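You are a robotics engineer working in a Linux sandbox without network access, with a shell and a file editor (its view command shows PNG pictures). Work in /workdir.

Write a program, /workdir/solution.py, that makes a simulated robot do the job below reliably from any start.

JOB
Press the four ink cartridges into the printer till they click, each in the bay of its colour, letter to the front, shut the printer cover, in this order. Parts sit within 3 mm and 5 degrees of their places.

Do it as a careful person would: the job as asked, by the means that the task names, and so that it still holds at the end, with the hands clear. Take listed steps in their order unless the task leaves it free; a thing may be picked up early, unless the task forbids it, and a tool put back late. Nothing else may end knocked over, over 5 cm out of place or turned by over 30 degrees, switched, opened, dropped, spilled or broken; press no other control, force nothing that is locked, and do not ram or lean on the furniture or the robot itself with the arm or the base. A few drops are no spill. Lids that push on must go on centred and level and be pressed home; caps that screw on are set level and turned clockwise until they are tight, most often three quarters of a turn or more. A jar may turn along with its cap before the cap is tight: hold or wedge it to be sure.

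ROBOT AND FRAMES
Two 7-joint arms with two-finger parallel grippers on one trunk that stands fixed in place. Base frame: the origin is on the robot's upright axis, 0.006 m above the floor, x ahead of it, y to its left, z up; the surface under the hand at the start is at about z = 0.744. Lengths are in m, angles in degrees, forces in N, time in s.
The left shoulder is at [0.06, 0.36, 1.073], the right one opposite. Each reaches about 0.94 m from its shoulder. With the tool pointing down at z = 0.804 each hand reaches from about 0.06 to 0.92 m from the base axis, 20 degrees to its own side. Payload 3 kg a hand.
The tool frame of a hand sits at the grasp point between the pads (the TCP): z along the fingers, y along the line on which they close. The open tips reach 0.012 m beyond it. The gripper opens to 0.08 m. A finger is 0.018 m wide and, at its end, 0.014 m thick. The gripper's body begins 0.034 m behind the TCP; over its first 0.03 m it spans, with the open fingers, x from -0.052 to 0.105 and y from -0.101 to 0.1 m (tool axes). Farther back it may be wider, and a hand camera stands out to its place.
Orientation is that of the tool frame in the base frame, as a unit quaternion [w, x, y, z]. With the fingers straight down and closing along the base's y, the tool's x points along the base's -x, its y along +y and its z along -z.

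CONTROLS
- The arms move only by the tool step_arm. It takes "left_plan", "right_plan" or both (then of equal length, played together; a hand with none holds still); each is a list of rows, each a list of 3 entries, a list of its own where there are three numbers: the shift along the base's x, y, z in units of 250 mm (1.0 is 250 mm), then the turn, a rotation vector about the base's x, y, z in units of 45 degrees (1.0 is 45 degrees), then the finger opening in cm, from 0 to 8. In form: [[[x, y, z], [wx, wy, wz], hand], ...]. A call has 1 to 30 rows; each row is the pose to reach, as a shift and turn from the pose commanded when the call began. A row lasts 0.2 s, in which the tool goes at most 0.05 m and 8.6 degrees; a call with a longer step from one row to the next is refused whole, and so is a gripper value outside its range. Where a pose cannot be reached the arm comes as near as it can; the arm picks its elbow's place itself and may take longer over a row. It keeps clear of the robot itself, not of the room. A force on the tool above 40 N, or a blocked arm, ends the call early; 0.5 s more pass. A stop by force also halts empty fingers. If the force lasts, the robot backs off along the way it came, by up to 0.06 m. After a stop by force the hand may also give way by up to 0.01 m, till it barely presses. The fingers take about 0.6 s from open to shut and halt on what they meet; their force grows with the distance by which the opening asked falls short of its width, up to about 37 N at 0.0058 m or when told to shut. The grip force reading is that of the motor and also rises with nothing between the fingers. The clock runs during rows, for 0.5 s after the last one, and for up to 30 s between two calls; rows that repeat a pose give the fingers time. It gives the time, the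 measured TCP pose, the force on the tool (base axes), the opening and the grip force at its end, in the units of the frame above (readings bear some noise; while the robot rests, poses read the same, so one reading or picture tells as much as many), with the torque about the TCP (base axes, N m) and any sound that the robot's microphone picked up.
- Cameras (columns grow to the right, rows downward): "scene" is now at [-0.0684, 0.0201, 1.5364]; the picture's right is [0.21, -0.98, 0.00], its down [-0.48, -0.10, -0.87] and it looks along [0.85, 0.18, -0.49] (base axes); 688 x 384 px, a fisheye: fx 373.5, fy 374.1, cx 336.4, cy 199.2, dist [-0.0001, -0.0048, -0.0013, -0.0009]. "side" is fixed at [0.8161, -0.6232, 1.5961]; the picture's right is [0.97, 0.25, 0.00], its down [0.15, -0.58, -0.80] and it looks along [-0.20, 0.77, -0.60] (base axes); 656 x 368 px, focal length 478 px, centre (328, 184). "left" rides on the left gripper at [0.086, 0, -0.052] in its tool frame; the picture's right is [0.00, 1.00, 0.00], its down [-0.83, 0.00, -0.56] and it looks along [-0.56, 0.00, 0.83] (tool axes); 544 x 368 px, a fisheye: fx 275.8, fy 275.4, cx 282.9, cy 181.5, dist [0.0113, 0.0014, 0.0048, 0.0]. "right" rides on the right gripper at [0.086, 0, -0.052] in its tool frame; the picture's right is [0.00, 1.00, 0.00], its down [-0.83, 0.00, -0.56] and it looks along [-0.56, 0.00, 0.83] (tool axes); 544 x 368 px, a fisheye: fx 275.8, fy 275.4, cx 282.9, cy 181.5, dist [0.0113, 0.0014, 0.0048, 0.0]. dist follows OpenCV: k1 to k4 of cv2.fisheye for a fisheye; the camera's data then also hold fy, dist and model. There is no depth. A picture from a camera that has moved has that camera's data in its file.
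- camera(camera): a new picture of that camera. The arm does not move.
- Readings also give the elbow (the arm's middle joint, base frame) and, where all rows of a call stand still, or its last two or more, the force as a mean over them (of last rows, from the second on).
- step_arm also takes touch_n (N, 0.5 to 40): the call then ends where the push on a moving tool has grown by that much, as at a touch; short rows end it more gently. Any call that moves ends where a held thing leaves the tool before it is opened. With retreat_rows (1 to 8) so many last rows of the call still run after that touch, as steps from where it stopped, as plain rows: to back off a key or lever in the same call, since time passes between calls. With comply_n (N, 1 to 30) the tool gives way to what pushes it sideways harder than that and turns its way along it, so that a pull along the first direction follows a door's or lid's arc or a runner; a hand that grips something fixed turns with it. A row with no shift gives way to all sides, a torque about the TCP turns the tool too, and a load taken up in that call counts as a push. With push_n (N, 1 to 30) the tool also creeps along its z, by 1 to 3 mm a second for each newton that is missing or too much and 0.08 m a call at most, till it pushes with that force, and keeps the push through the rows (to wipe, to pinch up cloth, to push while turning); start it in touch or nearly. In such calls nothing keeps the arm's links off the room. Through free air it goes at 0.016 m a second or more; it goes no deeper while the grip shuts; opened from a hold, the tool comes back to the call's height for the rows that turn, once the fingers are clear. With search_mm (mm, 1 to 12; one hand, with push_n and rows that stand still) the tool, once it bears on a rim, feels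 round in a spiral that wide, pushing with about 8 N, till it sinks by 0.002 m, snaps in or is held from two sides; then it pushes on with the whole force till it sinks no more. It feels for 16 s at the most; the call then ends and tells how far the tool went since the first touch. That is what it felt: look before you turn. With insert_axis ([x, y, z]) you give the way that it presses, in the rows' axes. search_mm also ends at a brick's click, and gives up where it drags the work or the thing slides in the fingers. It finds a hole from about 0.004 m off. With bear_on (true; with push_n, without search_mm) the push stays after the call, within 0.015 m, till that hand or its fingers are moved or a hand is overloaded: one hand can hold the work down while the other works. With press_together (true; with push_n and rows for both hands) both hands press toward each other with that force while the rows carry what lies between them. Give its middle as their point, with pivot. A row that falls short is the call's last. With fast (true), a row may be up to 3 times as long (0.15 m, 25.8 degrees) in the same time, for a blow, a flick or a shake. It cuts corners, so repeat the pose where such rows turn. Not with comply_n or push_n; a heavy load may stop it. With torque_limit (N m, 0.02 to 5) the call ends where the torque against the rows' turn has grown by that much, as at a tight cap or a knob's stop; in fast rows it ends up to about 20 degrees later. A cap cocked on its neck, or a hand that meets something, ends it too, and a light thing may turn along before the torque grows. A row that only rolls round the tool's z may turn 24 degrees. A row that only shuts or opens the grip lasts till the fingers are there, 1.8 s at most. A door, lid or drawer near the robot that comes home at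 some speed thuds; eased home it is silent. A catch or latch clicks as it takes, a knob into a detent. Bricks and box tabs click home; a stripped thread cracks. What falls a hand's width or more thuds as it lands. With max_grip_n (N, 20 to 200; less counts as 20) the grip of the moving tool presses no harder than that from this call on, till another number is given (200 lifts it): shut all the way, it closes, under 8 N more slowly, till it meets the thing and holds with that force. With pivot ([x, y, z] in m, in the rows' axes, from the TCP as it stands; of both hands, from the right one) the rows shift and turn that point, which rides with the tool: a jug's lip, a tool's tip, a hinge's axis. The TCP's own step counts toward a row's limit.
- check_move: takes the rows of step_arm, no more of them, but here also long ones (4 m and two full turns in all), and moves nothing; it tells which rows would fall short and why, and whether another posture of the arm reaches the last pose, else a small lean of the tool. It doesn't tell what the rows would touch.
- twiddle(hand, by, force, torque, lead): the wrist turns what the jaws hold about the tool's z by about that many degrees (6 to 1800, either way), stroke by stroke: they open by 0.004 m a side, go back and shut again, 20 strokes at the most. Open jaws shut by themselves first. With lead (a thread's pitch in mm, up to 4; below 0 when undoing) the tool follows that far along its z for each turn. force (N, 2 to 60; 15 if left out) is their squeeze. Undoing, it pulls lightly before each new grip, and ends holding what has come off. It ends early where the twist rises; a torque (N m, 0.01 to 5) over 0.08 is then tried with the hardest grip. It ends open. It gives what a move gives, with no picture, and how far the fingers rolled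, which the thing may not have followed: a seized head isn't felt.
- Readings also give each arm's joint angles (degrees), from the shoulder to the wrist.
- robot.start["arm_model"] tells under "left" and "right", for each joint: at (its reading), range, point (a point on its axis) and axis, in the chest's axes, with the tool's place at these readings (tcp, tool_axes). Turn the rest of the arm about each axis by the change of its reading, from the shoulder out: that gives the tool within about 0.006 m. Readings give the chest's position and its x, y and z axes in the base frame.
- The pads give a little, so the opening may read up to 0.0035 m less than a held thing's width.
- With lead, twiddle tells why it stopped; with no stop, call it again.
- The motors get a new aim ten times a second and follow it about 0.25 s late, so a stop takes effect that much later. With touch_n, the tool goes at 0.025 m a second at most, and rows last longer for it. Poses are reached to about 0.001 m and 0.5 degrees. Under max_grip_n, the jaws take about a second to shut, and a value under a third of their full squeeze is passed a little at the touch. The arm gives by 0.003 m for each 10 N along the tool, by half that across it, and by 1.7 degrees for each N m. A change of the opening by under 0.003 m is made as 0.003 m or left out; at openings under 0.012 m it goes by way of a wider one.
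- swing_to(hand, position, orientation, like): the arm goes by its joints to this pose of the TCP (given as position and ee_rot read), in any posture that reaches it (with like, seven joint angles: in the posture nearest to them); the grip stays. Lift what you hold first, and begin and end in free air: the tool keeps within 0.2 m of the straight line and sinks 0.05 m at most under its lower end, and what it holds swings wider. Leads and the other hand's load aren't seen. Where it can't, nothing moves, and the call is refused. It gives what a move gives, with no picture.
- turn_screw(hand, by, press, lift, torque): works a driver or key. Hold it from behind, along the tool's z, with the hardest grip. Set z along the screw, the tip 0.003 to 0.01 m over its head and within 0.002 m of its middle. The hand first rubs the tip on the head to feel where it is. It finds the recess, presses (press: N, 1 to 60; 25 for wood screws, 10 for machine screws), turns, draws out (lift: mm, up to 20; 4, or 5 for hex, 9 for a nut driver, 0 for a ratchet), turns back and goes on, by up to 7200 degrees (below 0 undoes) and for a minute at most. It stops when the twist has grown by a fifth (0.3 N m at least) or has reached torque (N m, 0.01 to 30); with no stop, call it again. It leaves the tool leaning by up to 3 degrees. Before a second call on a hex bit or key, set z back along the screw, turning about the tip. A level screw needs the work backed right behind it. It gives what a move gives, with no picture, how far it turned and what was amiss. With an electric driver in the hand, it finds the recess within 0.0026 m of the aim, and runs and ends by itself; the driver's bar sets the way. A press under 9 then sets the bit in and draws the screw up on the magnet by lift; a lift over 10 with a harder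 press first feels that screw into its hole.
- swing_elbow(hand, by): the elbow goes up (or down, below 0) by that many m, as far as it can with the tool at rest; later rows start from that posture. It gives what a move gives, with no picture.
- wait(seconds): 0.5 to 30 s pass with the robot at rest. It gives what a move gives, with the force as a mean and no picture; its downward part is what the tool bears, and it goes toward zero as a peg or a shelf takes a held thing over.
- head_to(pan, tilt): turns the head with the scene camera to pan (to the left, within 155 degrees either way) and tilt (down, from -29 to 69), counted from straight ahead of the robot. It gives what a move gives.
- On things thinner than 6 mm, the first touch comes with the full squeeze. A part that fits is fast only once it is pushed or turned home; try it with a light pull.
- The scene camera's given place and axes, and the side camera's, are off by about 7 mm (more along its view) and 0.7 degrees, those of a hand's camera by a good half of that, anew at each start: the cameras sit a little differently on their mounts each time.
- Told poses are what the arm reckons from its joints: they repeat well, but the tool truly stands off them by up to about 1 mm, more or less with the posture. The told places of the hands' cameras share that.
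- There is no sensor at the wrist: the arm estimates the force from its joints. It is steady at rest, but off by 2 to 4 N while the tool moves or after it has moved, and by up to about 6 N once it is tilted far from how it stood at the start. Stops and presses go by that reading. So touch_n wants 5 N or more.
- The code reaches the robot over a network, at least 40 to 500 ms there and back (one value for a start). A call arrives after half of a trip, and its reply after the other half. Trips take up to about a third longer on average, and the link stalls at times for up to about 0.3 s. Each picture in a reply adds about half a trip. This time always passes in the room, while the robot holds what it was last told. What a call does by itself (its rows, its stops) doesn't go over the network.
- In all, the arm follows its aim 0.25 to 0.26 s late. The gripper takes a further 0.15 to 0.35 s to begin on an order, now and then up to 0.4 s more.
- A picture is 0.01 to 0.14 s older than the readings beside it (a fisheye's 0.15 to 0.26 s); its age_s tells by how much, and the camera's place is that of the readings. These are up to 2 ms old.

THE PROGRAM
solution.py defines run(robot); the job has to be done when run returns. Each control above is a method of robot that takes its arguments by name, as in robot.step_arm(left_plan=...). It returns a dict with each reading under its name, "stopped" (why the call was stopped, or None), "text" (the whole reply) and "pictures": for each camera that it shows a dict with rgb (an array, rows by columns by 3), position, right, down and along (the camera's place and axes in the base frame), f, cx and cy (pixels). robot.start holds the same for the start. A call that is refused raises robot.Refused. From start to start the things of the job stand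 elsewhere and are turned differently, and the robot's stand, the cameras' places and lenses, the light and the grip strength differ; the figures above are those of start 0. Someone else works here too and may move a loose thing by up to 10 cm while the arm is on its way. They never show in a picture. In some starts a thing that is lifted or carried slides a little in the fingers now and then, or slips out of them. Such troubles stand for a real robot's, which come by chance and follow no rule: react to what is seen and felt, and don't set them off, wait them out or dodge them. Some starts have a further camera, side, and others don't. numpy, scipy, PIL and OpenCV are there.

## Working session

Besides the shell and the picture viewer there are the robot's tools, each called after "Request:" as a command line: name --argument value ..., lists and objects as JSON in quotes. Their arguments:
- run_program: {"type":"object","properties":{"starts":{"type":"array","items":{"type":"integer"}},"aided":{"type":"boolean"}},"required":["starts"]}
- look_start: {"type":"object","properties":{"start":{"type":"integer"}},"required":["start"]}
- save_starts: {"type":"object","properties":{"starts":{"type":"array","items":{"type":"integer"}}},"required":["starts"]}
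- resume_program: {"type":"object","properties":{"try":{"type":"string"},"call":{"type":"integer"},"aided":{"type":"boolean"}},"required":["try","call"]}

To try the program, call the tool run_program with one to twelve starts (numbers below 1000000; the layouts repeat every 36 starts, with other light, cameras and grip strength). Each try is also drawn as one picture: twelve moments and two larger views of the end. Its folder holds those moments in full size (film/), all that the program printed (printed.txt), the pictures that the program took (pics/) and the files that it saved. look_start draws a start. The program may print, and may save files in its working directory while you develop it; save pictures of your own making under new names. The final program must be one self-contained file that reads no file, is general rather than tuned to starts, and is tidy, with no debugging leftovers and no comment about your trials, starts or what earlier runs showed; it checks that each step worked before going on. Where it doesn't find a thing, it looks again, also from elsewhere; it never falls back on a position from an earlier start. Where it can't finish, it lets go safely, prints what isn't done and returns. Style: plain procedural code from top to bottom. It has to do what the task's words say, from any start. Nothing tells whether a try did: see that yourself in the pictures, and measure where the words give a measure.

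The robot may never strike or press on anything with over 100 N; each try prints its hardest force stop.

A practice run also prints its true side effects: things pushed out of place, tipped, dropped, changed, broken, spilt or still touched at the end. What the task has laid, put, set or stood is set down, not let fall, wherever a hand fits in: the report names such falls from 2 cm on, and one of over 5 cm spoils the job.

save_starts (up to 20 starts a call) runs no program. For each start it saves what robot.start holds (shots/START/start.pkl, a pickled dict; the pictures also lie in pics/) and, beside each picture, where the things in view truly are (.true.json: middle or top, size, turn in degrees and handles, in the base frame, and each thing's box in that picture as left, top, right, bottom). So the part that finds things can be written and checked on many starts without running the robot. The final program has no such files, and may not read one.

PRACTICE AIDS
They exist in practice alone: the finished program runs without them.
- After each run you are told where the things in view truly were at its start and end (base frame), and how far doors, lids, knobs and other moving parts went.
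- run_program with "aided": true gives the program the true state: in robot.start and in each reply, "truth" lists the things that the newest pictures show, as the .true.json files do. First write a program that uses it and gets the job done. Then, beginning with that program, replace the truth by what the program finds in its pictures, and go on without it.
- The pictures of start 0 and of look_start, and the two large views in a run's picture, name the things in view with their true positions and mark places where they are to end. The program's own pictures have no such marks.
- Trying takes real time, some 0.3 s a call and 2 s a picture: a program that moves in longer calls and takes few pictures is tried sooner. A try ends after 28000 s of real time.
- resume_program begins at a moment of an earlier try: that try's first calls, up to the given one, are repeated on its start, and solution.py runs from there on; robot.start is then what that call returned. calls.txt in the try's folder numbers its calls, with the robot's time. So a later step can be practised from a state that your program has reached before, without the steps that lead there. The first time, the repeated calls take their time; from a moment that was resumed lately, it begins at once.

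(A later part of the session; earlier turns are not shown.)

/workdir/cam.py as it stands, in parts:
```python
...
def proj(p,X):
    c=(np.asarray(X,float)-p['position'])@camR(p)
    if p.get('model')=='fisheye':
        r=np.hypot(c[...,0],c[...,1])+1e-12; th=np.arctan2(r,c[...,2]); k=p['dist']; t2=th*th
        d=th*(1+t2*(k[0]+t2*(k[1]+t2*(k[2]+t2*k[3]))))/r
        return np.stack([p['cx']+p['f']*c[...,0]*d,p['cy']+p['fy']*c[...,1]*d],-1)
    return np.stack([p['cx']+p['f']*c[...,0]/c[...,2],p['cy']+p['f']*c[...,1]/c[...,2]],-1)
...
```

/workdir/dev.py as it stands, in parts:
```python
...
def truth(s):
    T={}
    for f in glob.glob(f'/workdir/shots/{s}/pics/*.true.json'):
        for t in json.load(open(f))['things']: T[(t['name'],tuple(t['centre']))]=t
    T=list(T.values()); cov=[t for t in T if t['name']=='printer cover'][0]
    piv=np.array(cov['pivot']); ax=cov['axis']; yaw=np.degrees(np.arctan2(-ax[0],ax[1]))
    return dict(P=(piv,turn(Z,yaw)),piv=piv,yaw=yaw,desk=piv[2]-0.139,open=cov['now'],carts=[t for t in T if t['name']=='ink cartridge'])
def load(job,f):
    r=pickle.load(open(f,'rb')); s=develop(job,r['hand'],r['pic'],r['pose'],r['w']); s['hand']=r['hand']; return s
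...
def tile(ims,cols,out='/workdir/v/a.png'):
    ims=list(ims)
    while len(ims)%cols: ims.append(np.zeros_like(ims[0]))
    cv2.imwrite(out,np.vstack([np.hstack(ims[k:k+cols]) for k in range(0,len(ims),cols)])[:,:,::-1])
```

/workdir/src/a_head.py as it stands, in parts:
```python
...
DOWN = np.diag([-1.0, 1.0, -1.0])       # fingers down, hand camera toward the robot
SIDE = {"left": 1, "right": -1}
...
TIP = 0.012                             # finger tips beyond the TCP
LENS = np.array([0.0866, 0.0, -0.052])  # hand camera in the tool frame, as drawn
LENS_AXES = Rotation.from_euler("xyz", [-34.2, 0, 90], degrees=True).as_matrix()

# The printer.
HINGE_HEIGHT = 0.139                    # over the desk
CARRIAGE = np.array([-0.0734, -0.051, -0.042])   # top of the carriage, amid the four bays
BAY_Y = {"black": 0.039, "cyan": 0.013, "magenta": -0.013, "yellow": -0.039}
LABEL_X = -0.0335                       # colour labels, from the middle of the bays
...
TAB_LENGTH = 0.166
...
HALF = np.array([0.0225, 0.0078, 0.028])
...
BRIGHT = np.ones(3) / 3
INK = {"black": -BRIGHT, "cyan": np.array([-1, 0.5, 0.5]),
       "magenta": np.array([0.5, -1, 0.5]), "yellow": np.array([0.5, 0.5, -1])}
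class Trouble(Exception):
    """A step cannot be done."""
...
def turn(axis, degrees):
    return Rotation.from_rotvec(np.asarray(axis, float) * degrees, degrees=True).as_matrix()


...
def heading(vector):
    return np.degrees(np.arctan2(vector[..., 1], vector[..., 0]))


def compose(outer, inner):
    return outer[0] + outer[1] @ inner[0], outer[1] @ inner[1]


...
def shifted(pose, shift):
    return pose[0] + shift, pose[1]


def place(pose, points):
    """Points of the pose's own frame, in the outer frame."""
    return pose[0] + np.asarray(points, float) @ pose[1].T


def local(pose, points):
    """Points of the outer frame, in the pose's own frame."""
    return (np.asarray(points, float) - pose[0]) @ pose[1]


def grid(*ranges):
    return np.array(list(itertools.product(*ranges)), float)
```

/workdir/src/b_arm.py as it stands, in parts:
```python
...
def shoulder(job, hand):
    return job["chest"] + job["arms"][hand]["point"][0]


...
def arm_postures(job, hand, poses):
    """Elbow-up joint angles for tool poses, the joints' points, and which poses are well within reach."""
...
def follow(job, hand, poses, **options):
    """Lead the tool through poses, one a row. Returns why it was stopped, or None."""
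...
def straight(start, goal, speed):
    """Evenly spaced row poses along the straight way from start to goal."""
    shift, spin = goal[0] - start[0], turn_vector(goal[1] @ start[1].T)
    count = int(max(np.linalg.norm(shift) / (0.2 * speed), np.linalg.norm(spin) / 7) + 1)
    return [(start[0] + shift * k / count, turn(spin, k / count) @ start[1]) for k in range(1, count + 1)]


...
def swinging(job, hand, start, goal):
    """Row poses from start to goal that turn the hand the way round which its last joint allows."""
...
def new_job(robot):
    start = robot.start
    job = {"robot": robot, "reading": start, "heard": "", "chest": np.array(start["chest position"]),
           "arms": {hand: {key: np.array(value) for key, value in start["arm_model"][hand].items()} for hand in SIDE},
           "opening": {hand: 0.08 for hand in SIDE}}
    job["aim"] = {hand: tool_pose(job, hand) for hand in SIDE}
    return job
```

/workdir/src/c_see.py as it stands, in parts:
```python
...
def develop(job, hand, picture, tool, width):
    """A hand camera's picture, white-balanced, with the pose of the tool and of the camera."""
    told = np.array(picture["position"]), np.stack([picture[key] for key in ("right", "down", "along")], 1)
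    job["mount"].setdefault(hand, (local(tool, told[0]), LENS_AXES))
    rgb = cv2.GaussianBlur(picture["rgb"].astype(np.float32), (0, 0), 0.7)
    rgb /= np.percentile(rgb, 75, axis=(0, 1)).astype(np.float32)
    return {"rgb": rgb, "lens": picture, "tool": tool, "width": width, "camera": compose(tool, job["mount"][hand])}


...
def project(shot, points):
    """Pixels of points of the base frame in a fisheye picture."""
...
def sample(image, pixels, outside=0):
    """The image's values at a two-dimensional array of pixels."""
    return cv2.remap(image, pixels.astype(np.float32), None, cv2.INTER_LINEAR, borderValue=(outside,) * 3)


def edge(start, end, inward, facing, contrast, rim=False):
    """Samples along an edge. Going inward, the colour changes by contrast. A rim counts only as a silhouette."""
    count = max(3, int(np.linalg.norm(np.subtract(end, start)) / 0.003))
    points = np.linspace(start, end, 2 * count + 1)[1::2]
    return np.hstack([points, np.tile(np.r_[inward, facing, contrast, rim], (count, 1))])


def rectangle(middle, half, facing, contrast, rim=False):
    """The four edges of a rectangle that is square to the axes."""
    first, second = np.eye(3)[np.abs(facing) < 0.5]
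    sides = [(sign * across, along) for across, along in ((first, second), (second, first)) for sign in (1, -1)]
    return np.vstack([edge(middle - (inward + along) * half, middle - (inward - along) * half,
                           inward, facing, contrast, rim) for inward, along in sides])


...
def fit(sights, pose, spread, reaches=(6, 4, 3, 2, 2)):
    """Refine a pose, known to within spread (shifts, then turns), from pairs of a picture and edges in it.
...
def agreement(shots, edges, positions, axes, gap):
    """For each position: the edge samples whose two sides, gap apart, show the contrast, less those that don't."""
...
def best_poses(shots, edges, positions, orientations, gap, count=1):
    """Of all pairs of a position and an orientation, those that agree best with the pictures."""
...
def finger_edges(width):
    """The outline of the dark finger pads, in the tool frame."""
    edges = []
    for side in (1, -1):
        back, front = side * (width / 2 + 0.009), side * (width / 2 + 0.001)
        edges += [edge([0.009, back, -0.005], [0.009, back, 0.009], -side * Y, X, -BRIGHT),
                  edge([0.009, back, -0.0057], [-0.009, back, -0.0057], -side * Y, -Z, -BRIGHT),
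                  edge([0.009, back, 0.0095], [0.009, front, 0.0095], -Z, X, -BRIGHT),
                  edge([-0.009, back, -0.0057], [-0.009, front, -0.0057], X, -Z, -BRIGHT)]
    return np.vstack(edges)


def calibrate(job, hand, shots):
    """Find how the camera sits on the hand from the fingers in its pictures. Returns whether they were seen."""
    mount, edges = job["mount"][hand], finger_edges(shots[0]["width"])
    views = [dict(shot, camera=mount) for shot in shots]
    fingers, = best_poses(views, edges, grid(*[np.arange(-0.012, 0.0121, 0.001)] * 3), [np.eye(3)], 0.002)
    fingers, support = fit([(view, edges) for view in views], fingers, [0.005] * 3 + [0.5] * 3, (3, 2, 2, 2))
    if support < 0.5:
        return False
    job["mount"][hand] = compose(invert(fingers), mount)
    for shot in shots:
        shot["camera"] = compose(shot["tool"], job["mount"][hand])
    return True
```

View /workdir/v/a.png

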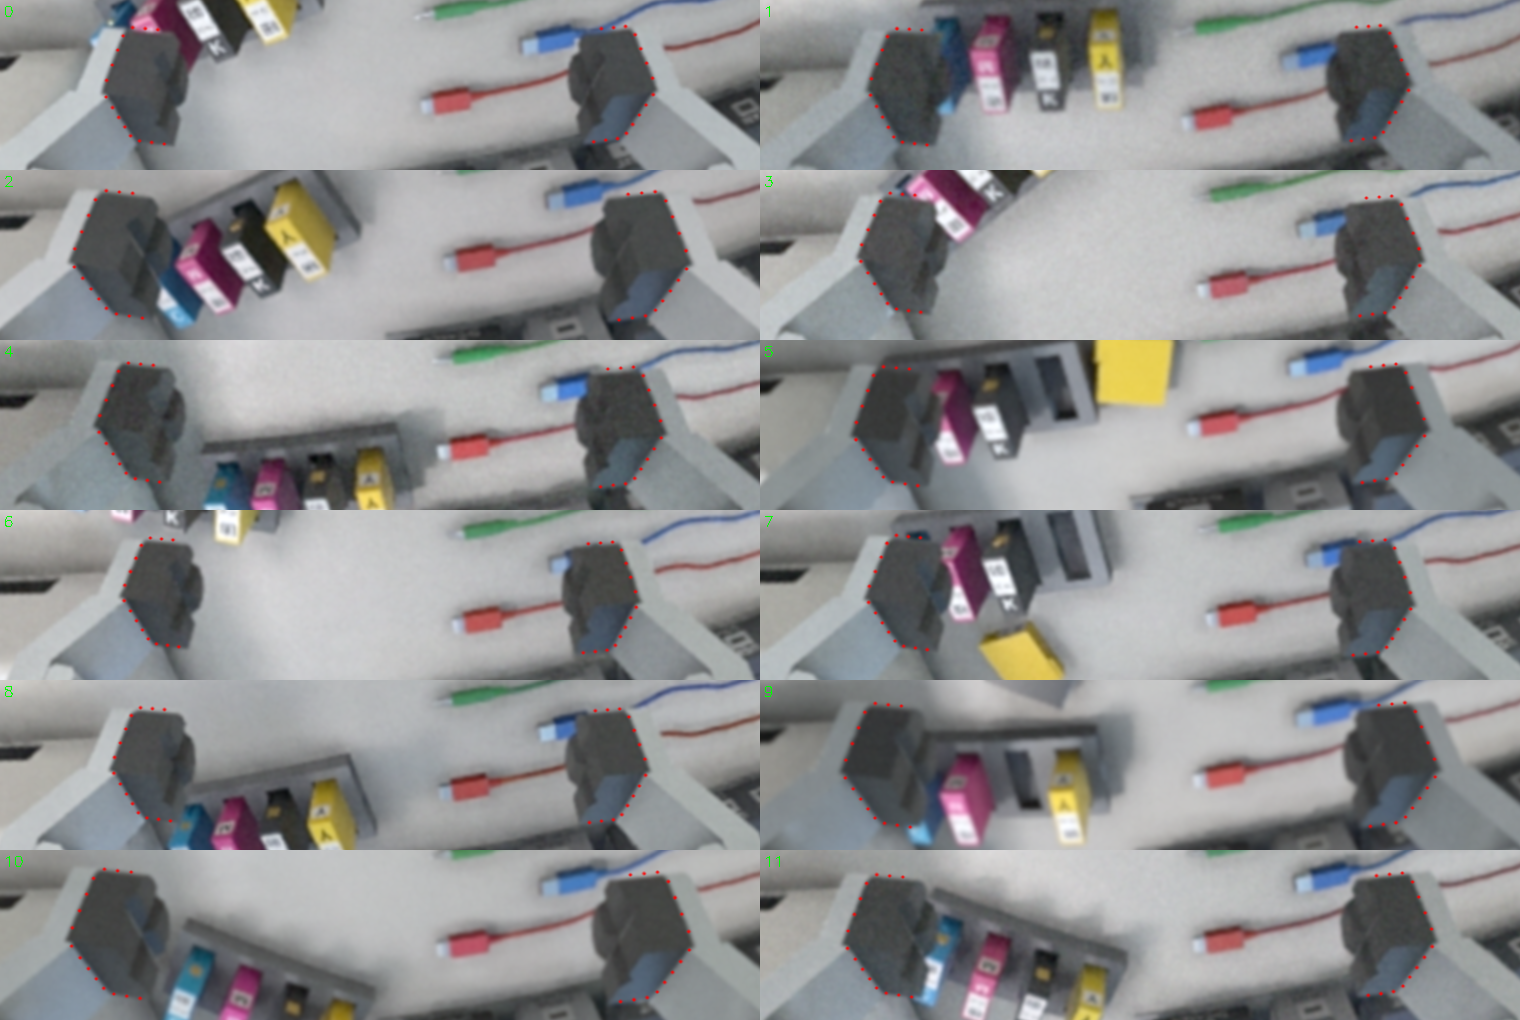

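```bash
cd /workdir && cat > t4.py <<'EOF'
from dev import *
A=np.full((800,900,3),255,np.uint8);Bi=A.copy()
for s in range(36):
    t=truth(s); P=t['P']
    for c in t['carts']:
        p=np.array(c['centre']); h=p[2]-t['desk']; col=(0,0,0) if h>0.031 else (0,160,0) if h>0.02 else (255,0,0)
        q=local(P,p)
        cv2.circle(A,(int((0.5-p[1])*1000),int((1.05-p[0])*1000)),3,col,-1); cv2.circle(Bi,(int((0.7-q[1])*1000),int((0.2-q[0])*1000)),3,col,-1)
        if h<0.031: cv2.putText(Bi,str(s),(int((0.7-q[1])*1000)+4,int((0.2-q[0])*1000)),0,0.5,col)
    p=place(P,CARRIAGE); cv2.circle(A,(int((0.5-p[1])*1000),int((1.05-p[0])*1000)),3,(0,0,255),-1)
    q=local(P,[0.45,0,0]); cv2.circle(Bi,(int((0.7-q[1])*1000),int((0.2-q[0])*1000)),3,(200,0,200),1)
cv2.rectangle(Bi,(700-180,100),(700+180,360),(0,0,255))
for k in range(0,900,100):
    for im,a,b in((A,0.5,1.05),(Bi,0.7,0.2)):
        cv2.line(im,(k,0),(k,800),(220,220,220));cv2.line(im,(0,k),(900,k),(220,220,220));cv2.putText(im,f'{a-k/1000:.2f}',(k,12),0,0.4,(0,0,0));cv2.putText(im,f'{b-k/1000:.2f}',(0,k+25),0,0.4,(0,0,0))
tile([A,Bi],2)
print(truth(5)['carts'])
EOF
python t4.py
```

```text
[{'name': 'ink cartridge', 'centre': [0.589, -0.066, 0.791], 'size': [0.016, 0.049, 0.056], 'yaw': 98.0, 'tilt': 0, 'foot_top_z': [0.763, 0.819], 'box': [202, 101, 221, 133]}, {'name': 'ink cartridge', 'centre': [0.599, -0.137, 0.791], 'size': [0.016, 0.049, 0.056], 'yaw': 98.0, 'tilt': 0, 'foot_top_z': [0.763, 0.819], 'box': [169, 107, 191, 137]}, {'name': 'ink cartridge', 'centre': [0.597, -0.101, 0.791], 'size': [0.016, 0.049, 0.056], 'yaw': -82.0, 'tilt': 0, 'foot_top_z': [0.763, 0.819], 'box': [185, 104, 206, 134]}, {'name': 'ink cartridge', 'centre': [0.575, 0.022, 0.766], 'size': [0.016, 0.049, 0.056], 'yaw': 162.0, 'tilt': 90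, 'foot_top_z': [0.758, 0.774], 'box': [242, 90, 267, 118]}]
```

View /workdir/v/a.png

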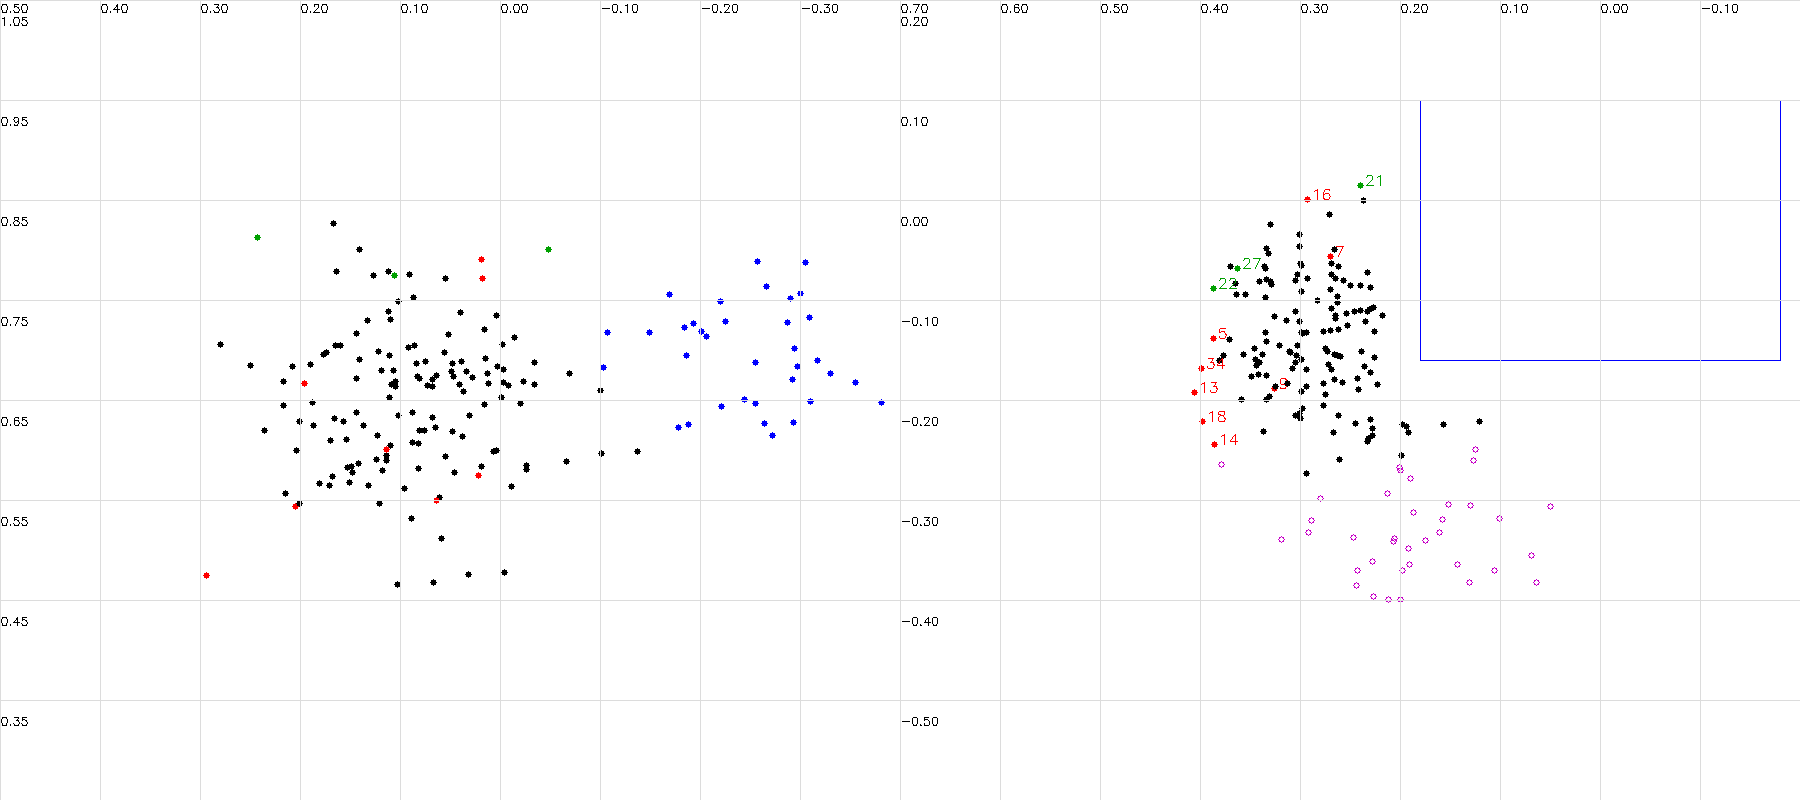

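```bash
cd /workdir && python - <<'EOF'
p='/workdir/src/c_see.py'; s=open(p).read()
s=s.replace('''job["mount"].setdefault(hand, (local(tool, told[0]), LENS_AXES))
    ''','').replace('''    told = np.array(picture["position"]), np.stack([picture[key] for key in ("right", "down", "along")], 1)
''','')
s=s.replace('''        edges += [edge([0.009, back, -0.005], [0.009, back, 0.009], -side * Y, X, -BRIGHT),
                  edge([0.009, back, -0.0057], [-0.009, back, -0.0057], -side * Y, -Z, -BRIGHT),
                  edge([0.009, back, 0.0095], [0.009, front, 0.0095], -Z, X, -BRIGHT),
                  edge([-0.009, back, -0.0057], [-0.009, front, -0.0057], X, -Z, -BRIGHT)]''','''        edges += [edge([0.009, back, -0.005], [0.009, back, 0.01], -side * Y, X, -BRIGHT),
                  edge([0.009, back, -0.005], [-0.009, back, -0.005], -side * Y, -Z, -BRIGHT),
                  edge([0.009, back, 0.01], [0.009, front, 0.01], -Z, X, -BRIGHT),
                  edge([-0.009, back, -0.005], [-0.009, front, -0.005], X, -Z, -BRIGHT)]''')
s=s.replace("np.arange(-0.012, 0.0121, 0.001)","np.arange(-0.014, 0.0141, 0.001)")
open(p,'w').write(s)
p='/workdir/src/b_arm.py'; s=open(p).read()
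s=s.replace('''"opening": {hand: 0.08 for hand in SIDE}}''','''"opening": {hand: 0.08 for hand in SIDE}, "mount": {hand: (LENS, LENS_AXES) for hand in SIDE}}''')
open(p,'w').write(s)
p='/workdir/dev.py'; s=open(p).read()
s+='''
def fake(s=None):
    job={'mount':{h:(LENS,LENS_AXES) for h in SIDE}}
    if s is not None:
        st=pickle.load(open(f'/workdir/shots/{s}/start.pkl','rb'))
        class R: start=st
        job=new_job(R); t=truth(s); job['printer']=t['P']; job['desk']=t['desk']
    return job
'''
open(p,'w').write(s)
EOF
cat > src/d_find.py <<'EOF'


# ---------------------------------------------------------------- finding the things

def carriage_edges():
    """The colour labels and the dark mouths of the bays, from the middle of the magenta label."""
    edges = []
    for colour, y in BAY_Y.items():
        label = (y - BAY_Y["magenta"]) * Y
        edges += [rectangle(label, [0.009, 0.011, 0], Z, BRIGHT),
                  rectangle(label, [0.0077, 0.0097, 0], Z, INK[colour]),
                  rectangle(label - LABEL_X * X, [0.023, 0.008, 0], Z, -2 * BRIGHT)]
    return np.vstack(edges)


def cartridge_edges(colour):
    """The body's silhouette, the white label on its top and the white letter plate on its front."""
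    edges = [rectangle(facing * HALF, HALF, facing, INK[colour], True) for facing in (X, -X, Y, -Y, Z, -Z)]
    return np.vstack(edges + [rectangle([0.0078, 0, HALF[2]], [0.0128, 0.0065, 0], Z, -INK[colour]),
                              rectangle([-HALF[0], 0, 0.015], [0, 0.006, 0.006], -X, -INK[colour])])


def inked(shots, positions, colour):
    """Which positions have this colour close by in all but one of the pictures that show them."""
    levels = []
    for shot in shots:
        ink = cv2.dilate(shot["rgb"] @ INK[colour].astype(np.float32), np.ones((7, 7)))
        levels.append(sample(ink, project(shot, positions).reshape(-1, 1, 2), np.nan).ravel())
    levels = np.array(levels) - (-0.55 if colour == "black" else 0.15)
    return (levels > 0).sum(0) > (levels < 0).sum(0) * 2


def spin_about_z(axes, angles):
    return [turn(Z, angle) @ axes for angle in angles]


def height_over_foot(axes):
    return np.abs(axes[2]) @ HALF


def refine_cartridge(shots, colour, pose, reach):
    """Fit a resting cartridge near a guess. Returns its pose, its score and the share of edges borne out."""
    edges, steps = cartridge_edges(colour), np.linspace(-reach, reach, 11)
    pose, = best_poses(shots, edges, pose[0] + grid(steps, steps, [0]), spin_about_z(pose[1], range(-12, 13, 4)), 0.003)
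    upward = np.abs(pose[1][2])
    pose, support = fit([(shot, edges) for shot in shots], pose, np.r_[0.006 - 0.004 * upward, 0.1 + 8 * upward],
                        (4, 3, 2, 2))
    return pose, agreement(shots, edges, pose[0][None], pose[1], 0.002)[0], support


def find_cartridge(job, shots, colour):
    """The likeliest pose of a cartridge on the desk or in the holder, its score and its support."""
    spots = grid(np.arange(-0.46, 0.12, 0.005), np.arange(-0.36, 0.7, 0.005), [-HINGE_HEIGHT])
    spots = place(job["printer"], spots[(spots[:, 0] < -0.16) | (np.abs(spots[:, 1]) > 0.18)])
    edges, found = cartridge_edges(colour), []
    for rest in (np.eye(3), turn(X, 90), turn(Y, 90)):
        middles = spots + (height_over_foot(rest) + 0.003 * rest[2, 2]) * Z
        middles = middles[inked(shots, middles, colour)]
        if not len(middles):
            continue
        for guess in best_poses(shots, edges[::3], middles, spin_about_z(rest, range(0, 360, 15)), 0.005, 3):
            position, axes = refine_cartridge(shots, colour, guess, 0.005)[0]
            flips = [axes @ flip for flip in (np.eye(3), turn(X, 180), turn(Y, 180), turn(Z, 180))]
            guess, = best_poses(shots, edges, position[None], flips, 0.003)
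            found.append(refine_cartridge(shots, colour, guess, 0.003))
    return max(found, key=lambda result: result[1], default=(None, 0, 0)), found
EOF
cat > t5.py <<'EOF'
from dev import *
ims=[]; out={}
for s in map(int,sys.argv[1:]):
    job=fake(s); t=truth(s)
    Rr=[load(job,f'runs/007_start{s}/{n}.pkl') for n in ('survey','front')]; calibrate(job,'right',Rr)
    L=[load(job,f) for f in sorted(glob.glob(f'runs/007_start{s}/s[012].pkl'))]; calibrate(job,'left',L)
    shots=[Rr[0]]+L
    for sh in shots: sh['rgb']=sh['rgb'][:int(project(sh,place(sh['tool'],[0.009,0.04,0.011]))[1])]
    for c in INK:
        t0=time.time(); (p,sc,sup),found=find_cartridge(job,shots,c)
        if p is None: print(s,c,'none'); continue
        tc=min(t['carts'],key=lambda k:np.linalg.norm(k['centre']-p[0])); out[s,c]=p
        others=[f[1] for f in found if np.linalg.norm(f[0][0]-p[0])>0.025]
        print(s,c,local(p,tc['centre'])*1000,p[1][2].round(0),round((heading(p[1][:,0])-90-tc['yaw']+180)%360-180,1),'score',round(sc),round(sup,2),'next',round(max(others+[-99])),'t',round(time.time()-t0,1))
EOF
python t5.py 0 1 2 3 4 5 > v/l1.txt 2>&1 & python t5.py 6 7 8 9 10 11 > v/l2.txt 2>&1; wait; cat v/l1.txt v/l2.txt
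```

```text
0 black [ -10.66 -367.72 -529.96] [-1.  0.  0.] 68.6 score -1 0.89 next -2 t 17.5
0 cyan [211.67  39.94  -2.01] [ 0. -0. -1.] -119.3 score -7 0.4 next -14 t 2.0
0 magenta [  10.43  -73.84 -271.83] [ 1.  0. -0.] 123.8 score -11 0.28 next -14 t 2.2
0 yellow [  10.54   -5.14 -219.33] [1. 0. 0.] 146.8 score -9 0.15 next -13 t 2.4
1 black [   9.7  -359.48 -398.65] [1. 0. 0.] -97.2 score 8 0.61 next -1 t 18.5
1 cyan [   9.23  -39.97 -161.37] [ 1.  0. -0.] 160.8 score -12 0.39 next -14 t 1.0
1 magenta [-5.05  0.66 -0.31] [-0.  0. -1.] -178.8 score -16 0.44 next -17 t 0.8
1 yellow [220.23  41.41  -1.01] [ 0. -0. -1.] -89.2 score -12 0.18 next -18 t 2.1
2 black [   9.76 -105.2  -209.35] [ 1. -0. -0.] 89.1 score 13 0.94 next -3 t 18.8
2 cyan [195.27 -43.23  -0.91] [-0. -0. -1.] -130.2 score -13 0.55 next -19 t 0.9
2 magenta [ 9.35 14.53 -7.76] [ 1. -0.  0.] -64.4 score -17 0.31 next -19 t 0.9
2 yellow [-2.89 -1.59 -1.81] [ 0.  0. -1.] -179.1 score -10 0.54 next -13 t 1.1
3 black [  10.6  -168.88 -221.94] [ 1. -0.  0.] 86.3 score 8 0.64 next 1 t 24.2
3 cyan [0.45 1.22 0.98] [-0. -0. -1.] 2.7 score -11 0.69 next -12 t 2.1
3 magenta [394.48  42.74  -2.  ] [ 0.  0. -1.] -136.9 score -9 0.05 next -13 t 2.1
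3 yellow [388.46  46.59  -1.99] [ 0.  0. -1.] -136.3 score -10 0.04 next -14 t 1.9
4 black [  10.83 -361.27 -327.23] [1. 0. 0.] -102.5 score -1 0.48 next -4 t 24.0
4 cyan [  10.34   60.78 -163.73] [ 1.  0. -0.] 152.4 score -10 0.22 next -12 t 1.5
4 magenta [  10.55   32.35 -242.14] [1. 0. 0.] -170.0 score -9 0.45 next -12 t 0.9
4 yellow [-1.59  1.55  0.01] [ 0.  0. -1.] 177.3 score -14 0.64 next -29 t 0.9
5 black [-12.23 -22.53  -8.52] [-0. -1. -0.] 89.0 score 1 0.52 next 0 t 13.4
5 cyan [0.95 1.61 2.68] [-0. -0. -1.] 0.0 score -1 0.87 next -12 t 1.2
5 magenta [-0.46  1.92  1.66] [-0.  0. -1.] 179.1 score -2 0.71 next -18 t 0.9
5 yellow [-0.43  1.12 -0.  ] [ 0. -1. -0.] 10.8 score 22 0.74 next -4 t 1.2
6 black [-254.17  -25.09 -232.38] [-0. -1.  0.] -29.3 score 0 0.6 next 0 t 23.5
6 cyan [  10.12  -48.75 -259.27] [ 1. -0. -0.] 69.8 score -15 0.45 next -30 t 1.5
6 magenta [  10.42  -95.96 -310.34] [ 1.  0. -0.] 122.4 score -11 0.28 next -17 t 1.8
6 yellow [  10.3   -98.41 -315.82] [ 1.  0. -0.] 107.3 score -10 0.43 next -19 t 2.1
7 black [ -14.28 -389.31 -289.67] [1. 0. 0.] -36.4 score 12 0.89 next 1 t 10.7
7 cyan [  10.46   -6.42 -226.26] [ 1.  0. -0.] -14.4 score -11 0.29 next -12 t 1.6
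7 magenta [ 10.62 -23.7   -5.61] [1. 0. 0.] 9.9 score -9 0.5 next -11 t 0.9
7 yellow [-28.61  -0.23  22.99] [-0.  0. -1.] 126.3 score -7 0.4 next -9 t 1.1
8 black [ 118.38 -110.28    2.13] [-0.  0.  1.] -125.0 score 1 1.0 next 0 t 14.7
8 cyan [170.02 -84.91  -1.26] [ 0. -0. -1.] -114.1 score -2 0.88 next -5 t 1.1
8 magenta [10.68 17.79 -7.78] [ 1. -0.  0.] -48.7 score -11 0.24 next -14 t 0.8
8 yellow [ -6.34  25.1  -21.22] [ 0.  1. -0.] 152.6 score -8 0.47 next -9 t 1.2
9 black [  10.63 -108.05 -206.06] [ 1. -0.  0.] 112.1 score 13 0.9 next -3 t 27.3
9 cyan [178.69 -79.99  -1.81] [ 0. -0. -1.] -108.3 score -11 0.32 next -24 t 1.2
9 magenta [10.98  5.36 -2.8 ] [ 1. -0.  0.] -164.9 score -21 0.17 next -25 t 1.0
9 yellow [-19.44 -16.69  -1.27] [-0. -0. -1.] -104.3 score -5 0.35 next -19 t 1.2
10 black [ -64.19 -311.33    1.86] [ 0. -0.  1.] 18.0 score 0 1.0 next -1 t 12.6
10 cyan [ 176.14 -132.49   -0.72] [ 0. -0. -1.] -71.3 score -8 0.43 next -28 t 1.5
10 magenta [-0.27 -1.48 -0.32] [ 0.  0. -1.] -178.6 score -9 0.6 next -14 t 0.9
10 yellow [   9.5  120.  -280. ] [ 1.  0. -0.] -162.0 score -13 0.17 next -17 t 1.3
11 black [ 204.63 -118.23    2.25] [-0. -0.  1.] -77.4 score -2 1.0 next -2 t 15.1
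11 cyan [ 166.84 -121.88   -1.92] [ 0. -0. -1.] -80.2 score -7 0.46 next -19 t 0.8
11 magenta [  10.63   64.7  -104.88] [ 1.  0. -0.] 156.0 score -12 0.17 next -14 t 0.8
11 yellow [ 81.06 -85.84  -1.99] [-0. -0. -1.] -97.1 score -11 0.26 next -14 t 1.5
```

```bash
cd /workdir && cat > t6.py <<'EOF'
from dev import *
import cam
ims=[]
for s,c in ((0,'scene'),(5,'scene'),(0,'side'),(5,'right')):
    st=pickle.load(open(f'shots/{s}/start.pkl','rb')); t=truth(s); p=st['pictures'][c]
    im=cv2.resize(p['rgb'],(int(p['rgb'].shape[1]*1.4),int(p['rgb'].shape[0]*1.4)))
    for h in (0,0.1,0.2,0.3,0.4):
        for x in np.arange(-0.5,0.31,0.1):
            q=cam.proj(p,place(t['P'],[x,-0.39,h-0.139]))*1.4; cv2.circle(im,tuple(q.astype(int)),3,(255,0,0) if abs(x)>0.01 else (0,255,0),-1)
    M=np.zeros((540,965,3),np.uint8); M[:im.shape[0],:im.shape[1]]=im; ims.append(M)
tile(ims,2)
EOF
python t6.py
```

```text
(no output)
```

View /workdir/v/a.png

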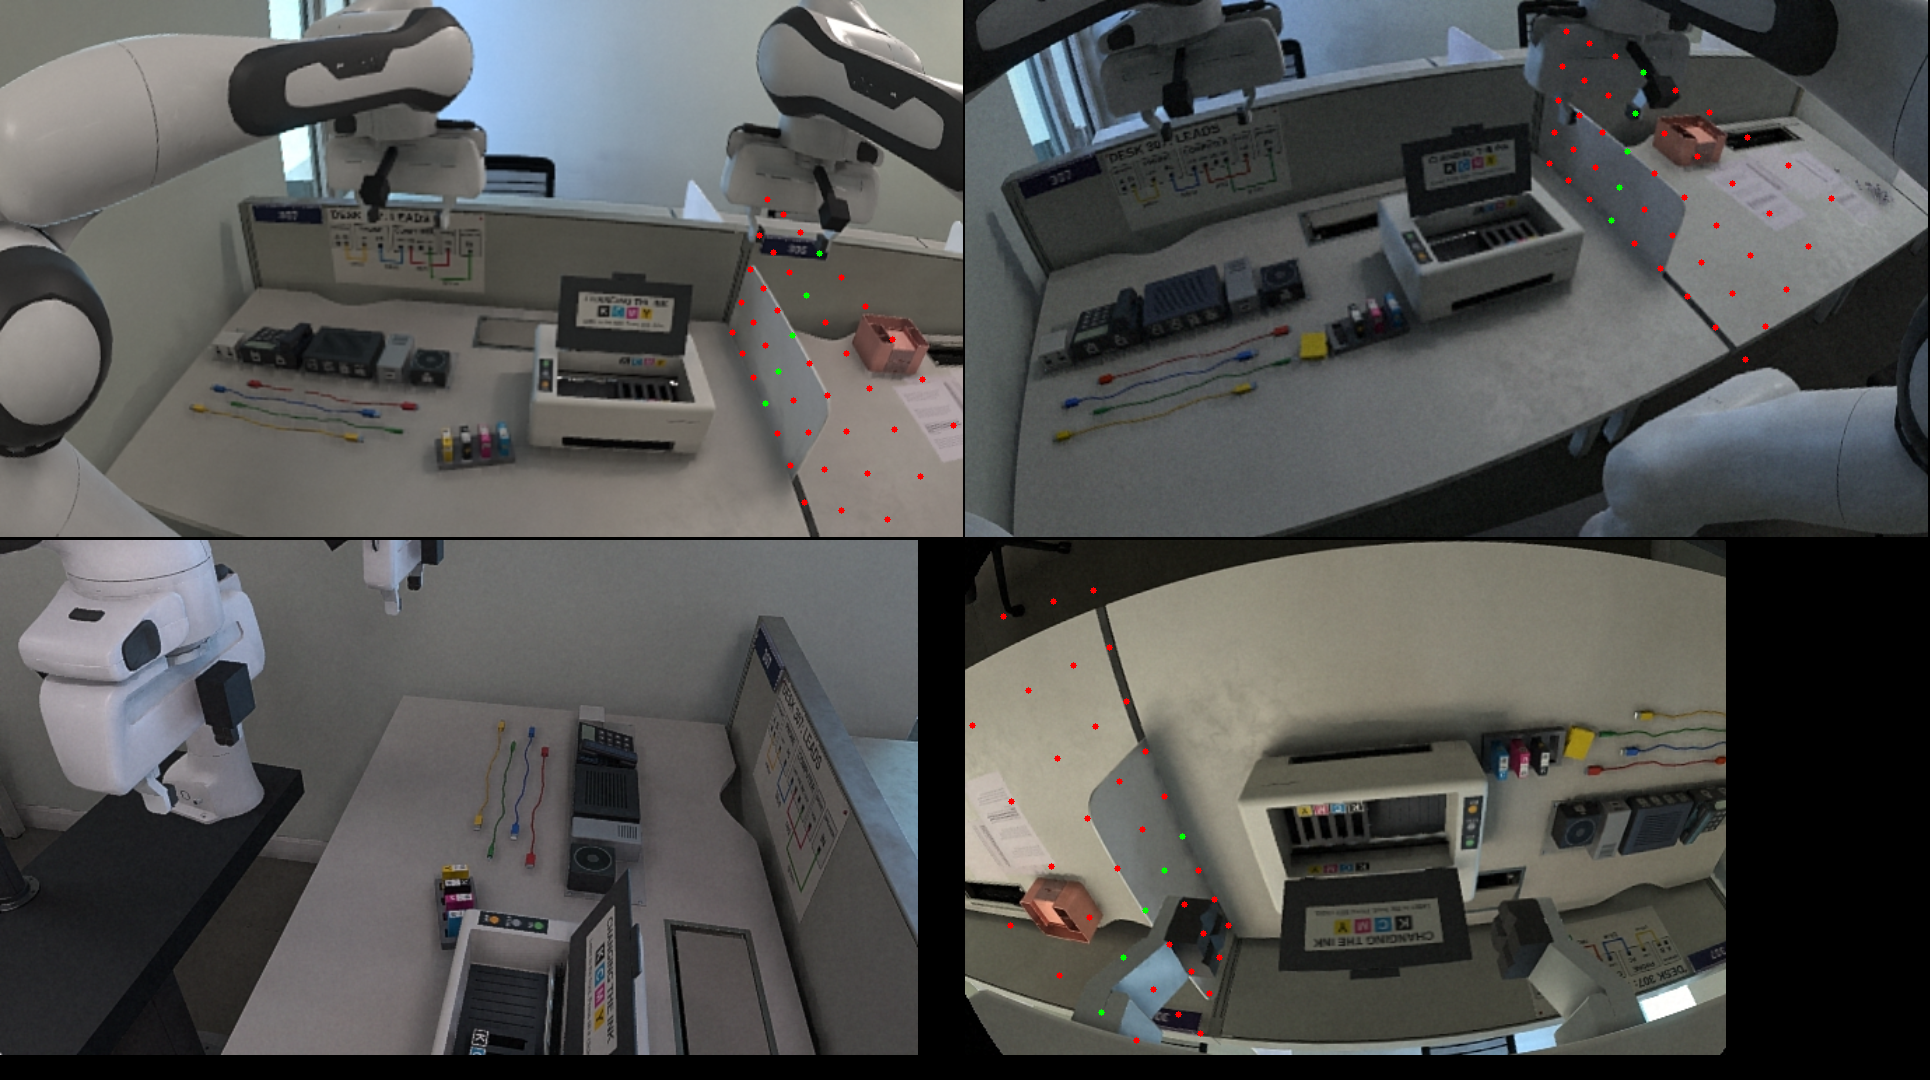

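```bash
cd /workdir
cat > src/e_way.py <<'EOF'


# ---------------------------------------------------------------- keeping clear

def box_points(low, high):
    """Points on the surface of a box."""
    points = grid(*[np.linspace(a, b, int(abs(b - a) / 0.014) + 2) for a, b in zip(low, high)])
    return points[np.any(np.isclose(points, low) | np.isclose(points, high), 1)]


def hand_points(opening):
    """Points on the hand in the tool frame: body, plug box, camera, its stalk, wrist and fingers."""
    boxes = [([-0.022, -0.103, -0.12], [0.022, 0.103, -0.034]), ([-0.052, -0.035, -0.09], [-0.025, 0.035, -0.044]),
             ([0.075, -0.02, -0.085], [0.107, 0.02, -0.05]), ([0.025, -0.01, -0.1], [0.075, 0.01, -0.075]),
             ([-0.06, -0.06, -0.25], [0.06, 0.06, -0.12])]
    for side in (1, -1):
        inner = side * opening / 2
        boxes += [([-0.009, inner, -0.006], [0.009, inner + side * 0.014, TIP]),
                  ([-0.009, inner + side * 0.015, -0.034], [0.009, inner + side * 0.026, -0.021])]
    return np.vstack([box_points(low, high) for low, high in boxes])


def cover_pose(job, angle):
    """The cover's frame: the printer's, turned with the cover, which reaches out along its -x."""
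    return compose(job["printer"], (np.zeros(3), turn(Y, angle)))


def obstacles(job, spared=None):
    """Boxes to keep out of, margins included, as pairs of a pose and half sizes."""
    boxes = [(compose(job["printer"], ([-0.03, 0, -0.07], np.eye(3))), [0.138, 0.185, 0.075]),
             (compose(job["printer"], ([0, 0, -HINGE_HEIGHT - 0.1], np.eye(3))), [1, 1, 0.101])]
    for angle in job["cover"]:
        boxes.append((compose(cover_pose(job, angle), ([-TAB_LENGTH / 2, 0, 0], np.eye(3))), [0.095, 0.15, 0.016]))
    return boxes + [(pose, HALF + 0.001) for colour, pose in job["cartridges"].items() if colour != spared]


def is_clear(boxes, points):
    return not any(np.all(np.abs(local(pose, points)) < half, -1).any() for pose, half in boxes)


def can_take(job, hand, poses, points, boxes):
    """Which tool poses the arm reaches with the given points of the hand, and its wrist, clear of the boxes."""
    angles, joints, good = arm_postures(job, hand, poses)
    wide = [(pose, np.add(half, 0.06)) for pose, half in boxes]
    for k in np.flatnonzero(good):
        good[k] = is_clear(boxes, place(poses[k], points)) and is_clear(wide, joints[k, 3:])
    return good, angles


def route(job, hand, start, goal, points, boxes):
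    """Row poses that go up, across and down to the goal without touching anything, or None."""
    front = place(job["printer"], [-0.27, 0.08, 0])
    for height in job["printer"][0][2] + np.array([0.0, 0.04, 0.08, 0.14, 0.22]):
        ends = [shifted(pose, max(0, height - place(pose, points)[:, 2].min()) * Z) for pose in (start, goal)]
        direct = swinging(job, hand, *ends)
        bent = [shifted(pose, np.sin(np.pi * (k + 1) / len(direct)) * (front - pose[0]) * [0.7, 0.7, 0])
                for k, pose in enumerate(direct)]
        for across in (direct, bent):
            rows = [start]
            for pose in [ends[0], *across, goal]:
                rows += straight(rows[-1], pose, 0.18)
            good, angles = can_take(job, hand, rows[1:], points, boxes)
            if good[3:].all() and np.abs(np.diff(angles, axis=0)).max() < 30:
                return rows[1:]
    return None


def travel(job, hand, goal):
    """Take the hand, and what it holds, through free air to the goal."""
    other = "left" if hand == "right" else "right"
    if job["out"] == other:
        park(job, other)
    points, held = hand_points(job["opening"][hand]), job["held"]
    if held:
        points = np.vstack([points, place(held, box_points(-HALF, HALF))])
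    rows = route(job, hand, job["aim"][hand], goal, points, obstacles(job))
    if rows is None:
        raise Trouble(f"no free way for the {hand} hand")
    job["out"] = hand
    stopped = follow(job, hand, rows)
    if stopped:
        raise Trouble(f"the {hand} hand was stopped on its way ({stopped})")


def park(job, hand):
    travel(job, hand, (shoulder(job, hand) + [0.33, 0.04 * SIDE[hand], 0.06], DOWN))
    job["out"] = None


def viewpoint(job, hand, target, height):
    """A tool pose within reach whose camera looks at the target from that far above it."""
    bearing = turn(Z, heading(target - shoulder(job, hand)))
    poses = []
    for back in np.arange(0.2 * height, 0.5, 0.03):
        axes = bearing @ turn(Y, 22 - np.degrees(np.arctan2(back, height))) @ DOWN
        poses.append((target + height * Z - back * bearing[:, 0] - axes @ LENS, axes))
    good, _ = can_take(job, hand, poses, hand_points(0.08), obstacles(job) if job["printer"] else [])
    return poses[good.argmax()] if good.any() else None
EOF
python - <<'EOF'
p='/workdir/src/b_arm.py'; s=open(p).read()
s=s.replace('''"mount": {hand: (LENS, LENS_AXES) for hand in SIDE}}''','''"mount": {hand: (LENS, LENS_AXES) for hand in SIDE},
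           "printer": None, "cover": [100, 110, 120, 130], "cartridges": {}, "held": None, "out": None}''')
open(p,'w').write(s)
EOF
cat >> src/d_find.py <<'EOF'


def find_carriage(shot):
    """The pose of the magenta label on the carriage, and the share of the carriage's edges borne out."""
    spots = grid(np.arange(0.45, 1.0, 0.004), np.arange(-0.65, 0.25, 0.004), [DESK + HINGE_HEIGHT + CARRIAGE[2]])
    spots = spots[inked([shot], spots, "magenta")]
    if not len(spots):
        return None, 0.0
    edges = carriage_edges()
    guesses = best_poses([shot], edges[::2], spots, spin_about_z(np.eye(3), range(-32, 33, 4)), 0.005, 3)
    return max((fit([(shot, edges)], guess, [0.01] * 3 + [0.1, 0.1, 5], (3, 2, 2, 2)) for guess in guesses),
               key=lambda result: result[1])
EOF
sed -i 's/^# The printer\.$/DESK = 0.75                             # rough height of the desk, only to begin looking\n\n# The printer./' src/a_head.py
sed -i 's/reshape(-1, 1, 2), np.nan).ravel())/reshape(-1, 1, 2), np.nan).ravel())/' src/d_find.py
cat > t7.py <<'EOF'
from dev import *
LAB=CARRIAGE+[LABEL_X,BAY_Y['magenta'],0]
for s in range(12):
    job=fake(s); t=truth(s); t0=time.time()
    sh=load(job,f'runs/007_start{s}/survey.pkl'); ok=calibrate(job,'right',[sh])
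    p,sup=find_carriage(sh)
    near=[load(job,f'runs/007_start{s}/p{k}.pkl') for k in (0,1)]; calibrate(job,'right',[sh]+near)
    E=carriage_edges()
    q,sup2=fit([(n,E) for n in near],p,[0.01]*3+[.1,.1,5],(10,6,4,3,2,2))
    print(s,ok,(local(t['P'],p[0])-LAB)*1000,round(heading(p[1][:,0])-t['yaw'],2),round(sup,2),(local(t['P'],q[0])-LAB)*1000,round(heading(q[1][:,0])-t['yaw'],2),round(sup2,2),round(time.time()-t0,1))
EOF
python t7.py
```

```text
0 True [ 0.45 -1.59  1.93] -0.38 0.86 [ 0.57 -0.28 -0.12] -0.18 0.9 0.9
1 True [-3.36 -1.74  0.28] -0.16 0.97 [-1.76 -0.57 -0.64] -0.35 0.86 0.8
2 True [-4.66 -1.29 -0.81] -0.2 0.97 [-1.77 -0.67 -0.61] -0.3 0.85 0.9
3 True [0.3  0.57 0.68] -0.25 0.96 [-0.1   1.04 -0.35] -0.21 0.94 0.9
4 True [ 0.41 -0.36  0.45] -0.08 0.94 [0.16 0.   0.39] -0.2 0.92 0.8
5 True [-1.17  0.09  0.76] -0.43 0.96 [-0.32  0.54 -0.54] -0.43 0.93 0.9
6 True [-2.49 -0.44  1.45] -0.62 0.97 [-1.09  0.65  0.41] -0.66 0.9 0.8
7 True [-1.04 -1.   -0.28] -0.41 0.95 [-0.09 -0.31 -0.33] -0.32 0.94 0.9
8 True [-1.5  -1.13  0.18] 0.08 0.88 [-0.94  0.2   0.55] -0.03 0.89 0.8
9 True [0.68 0.92 0.07] 0.4 0.97 [0.17 1.01 0.02] 0.32 0.93 0.8
10 True [-0.24 -0.53  0.16] -0.19 0.94 [ 0.22  0.22 -0.69] -0.03 0.93 0.9
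11 True [-1.19 -1.69  1.65] -0.18 0.98 [-0.65 -0.31 -0.12] -0.17 0.93 0.7
```

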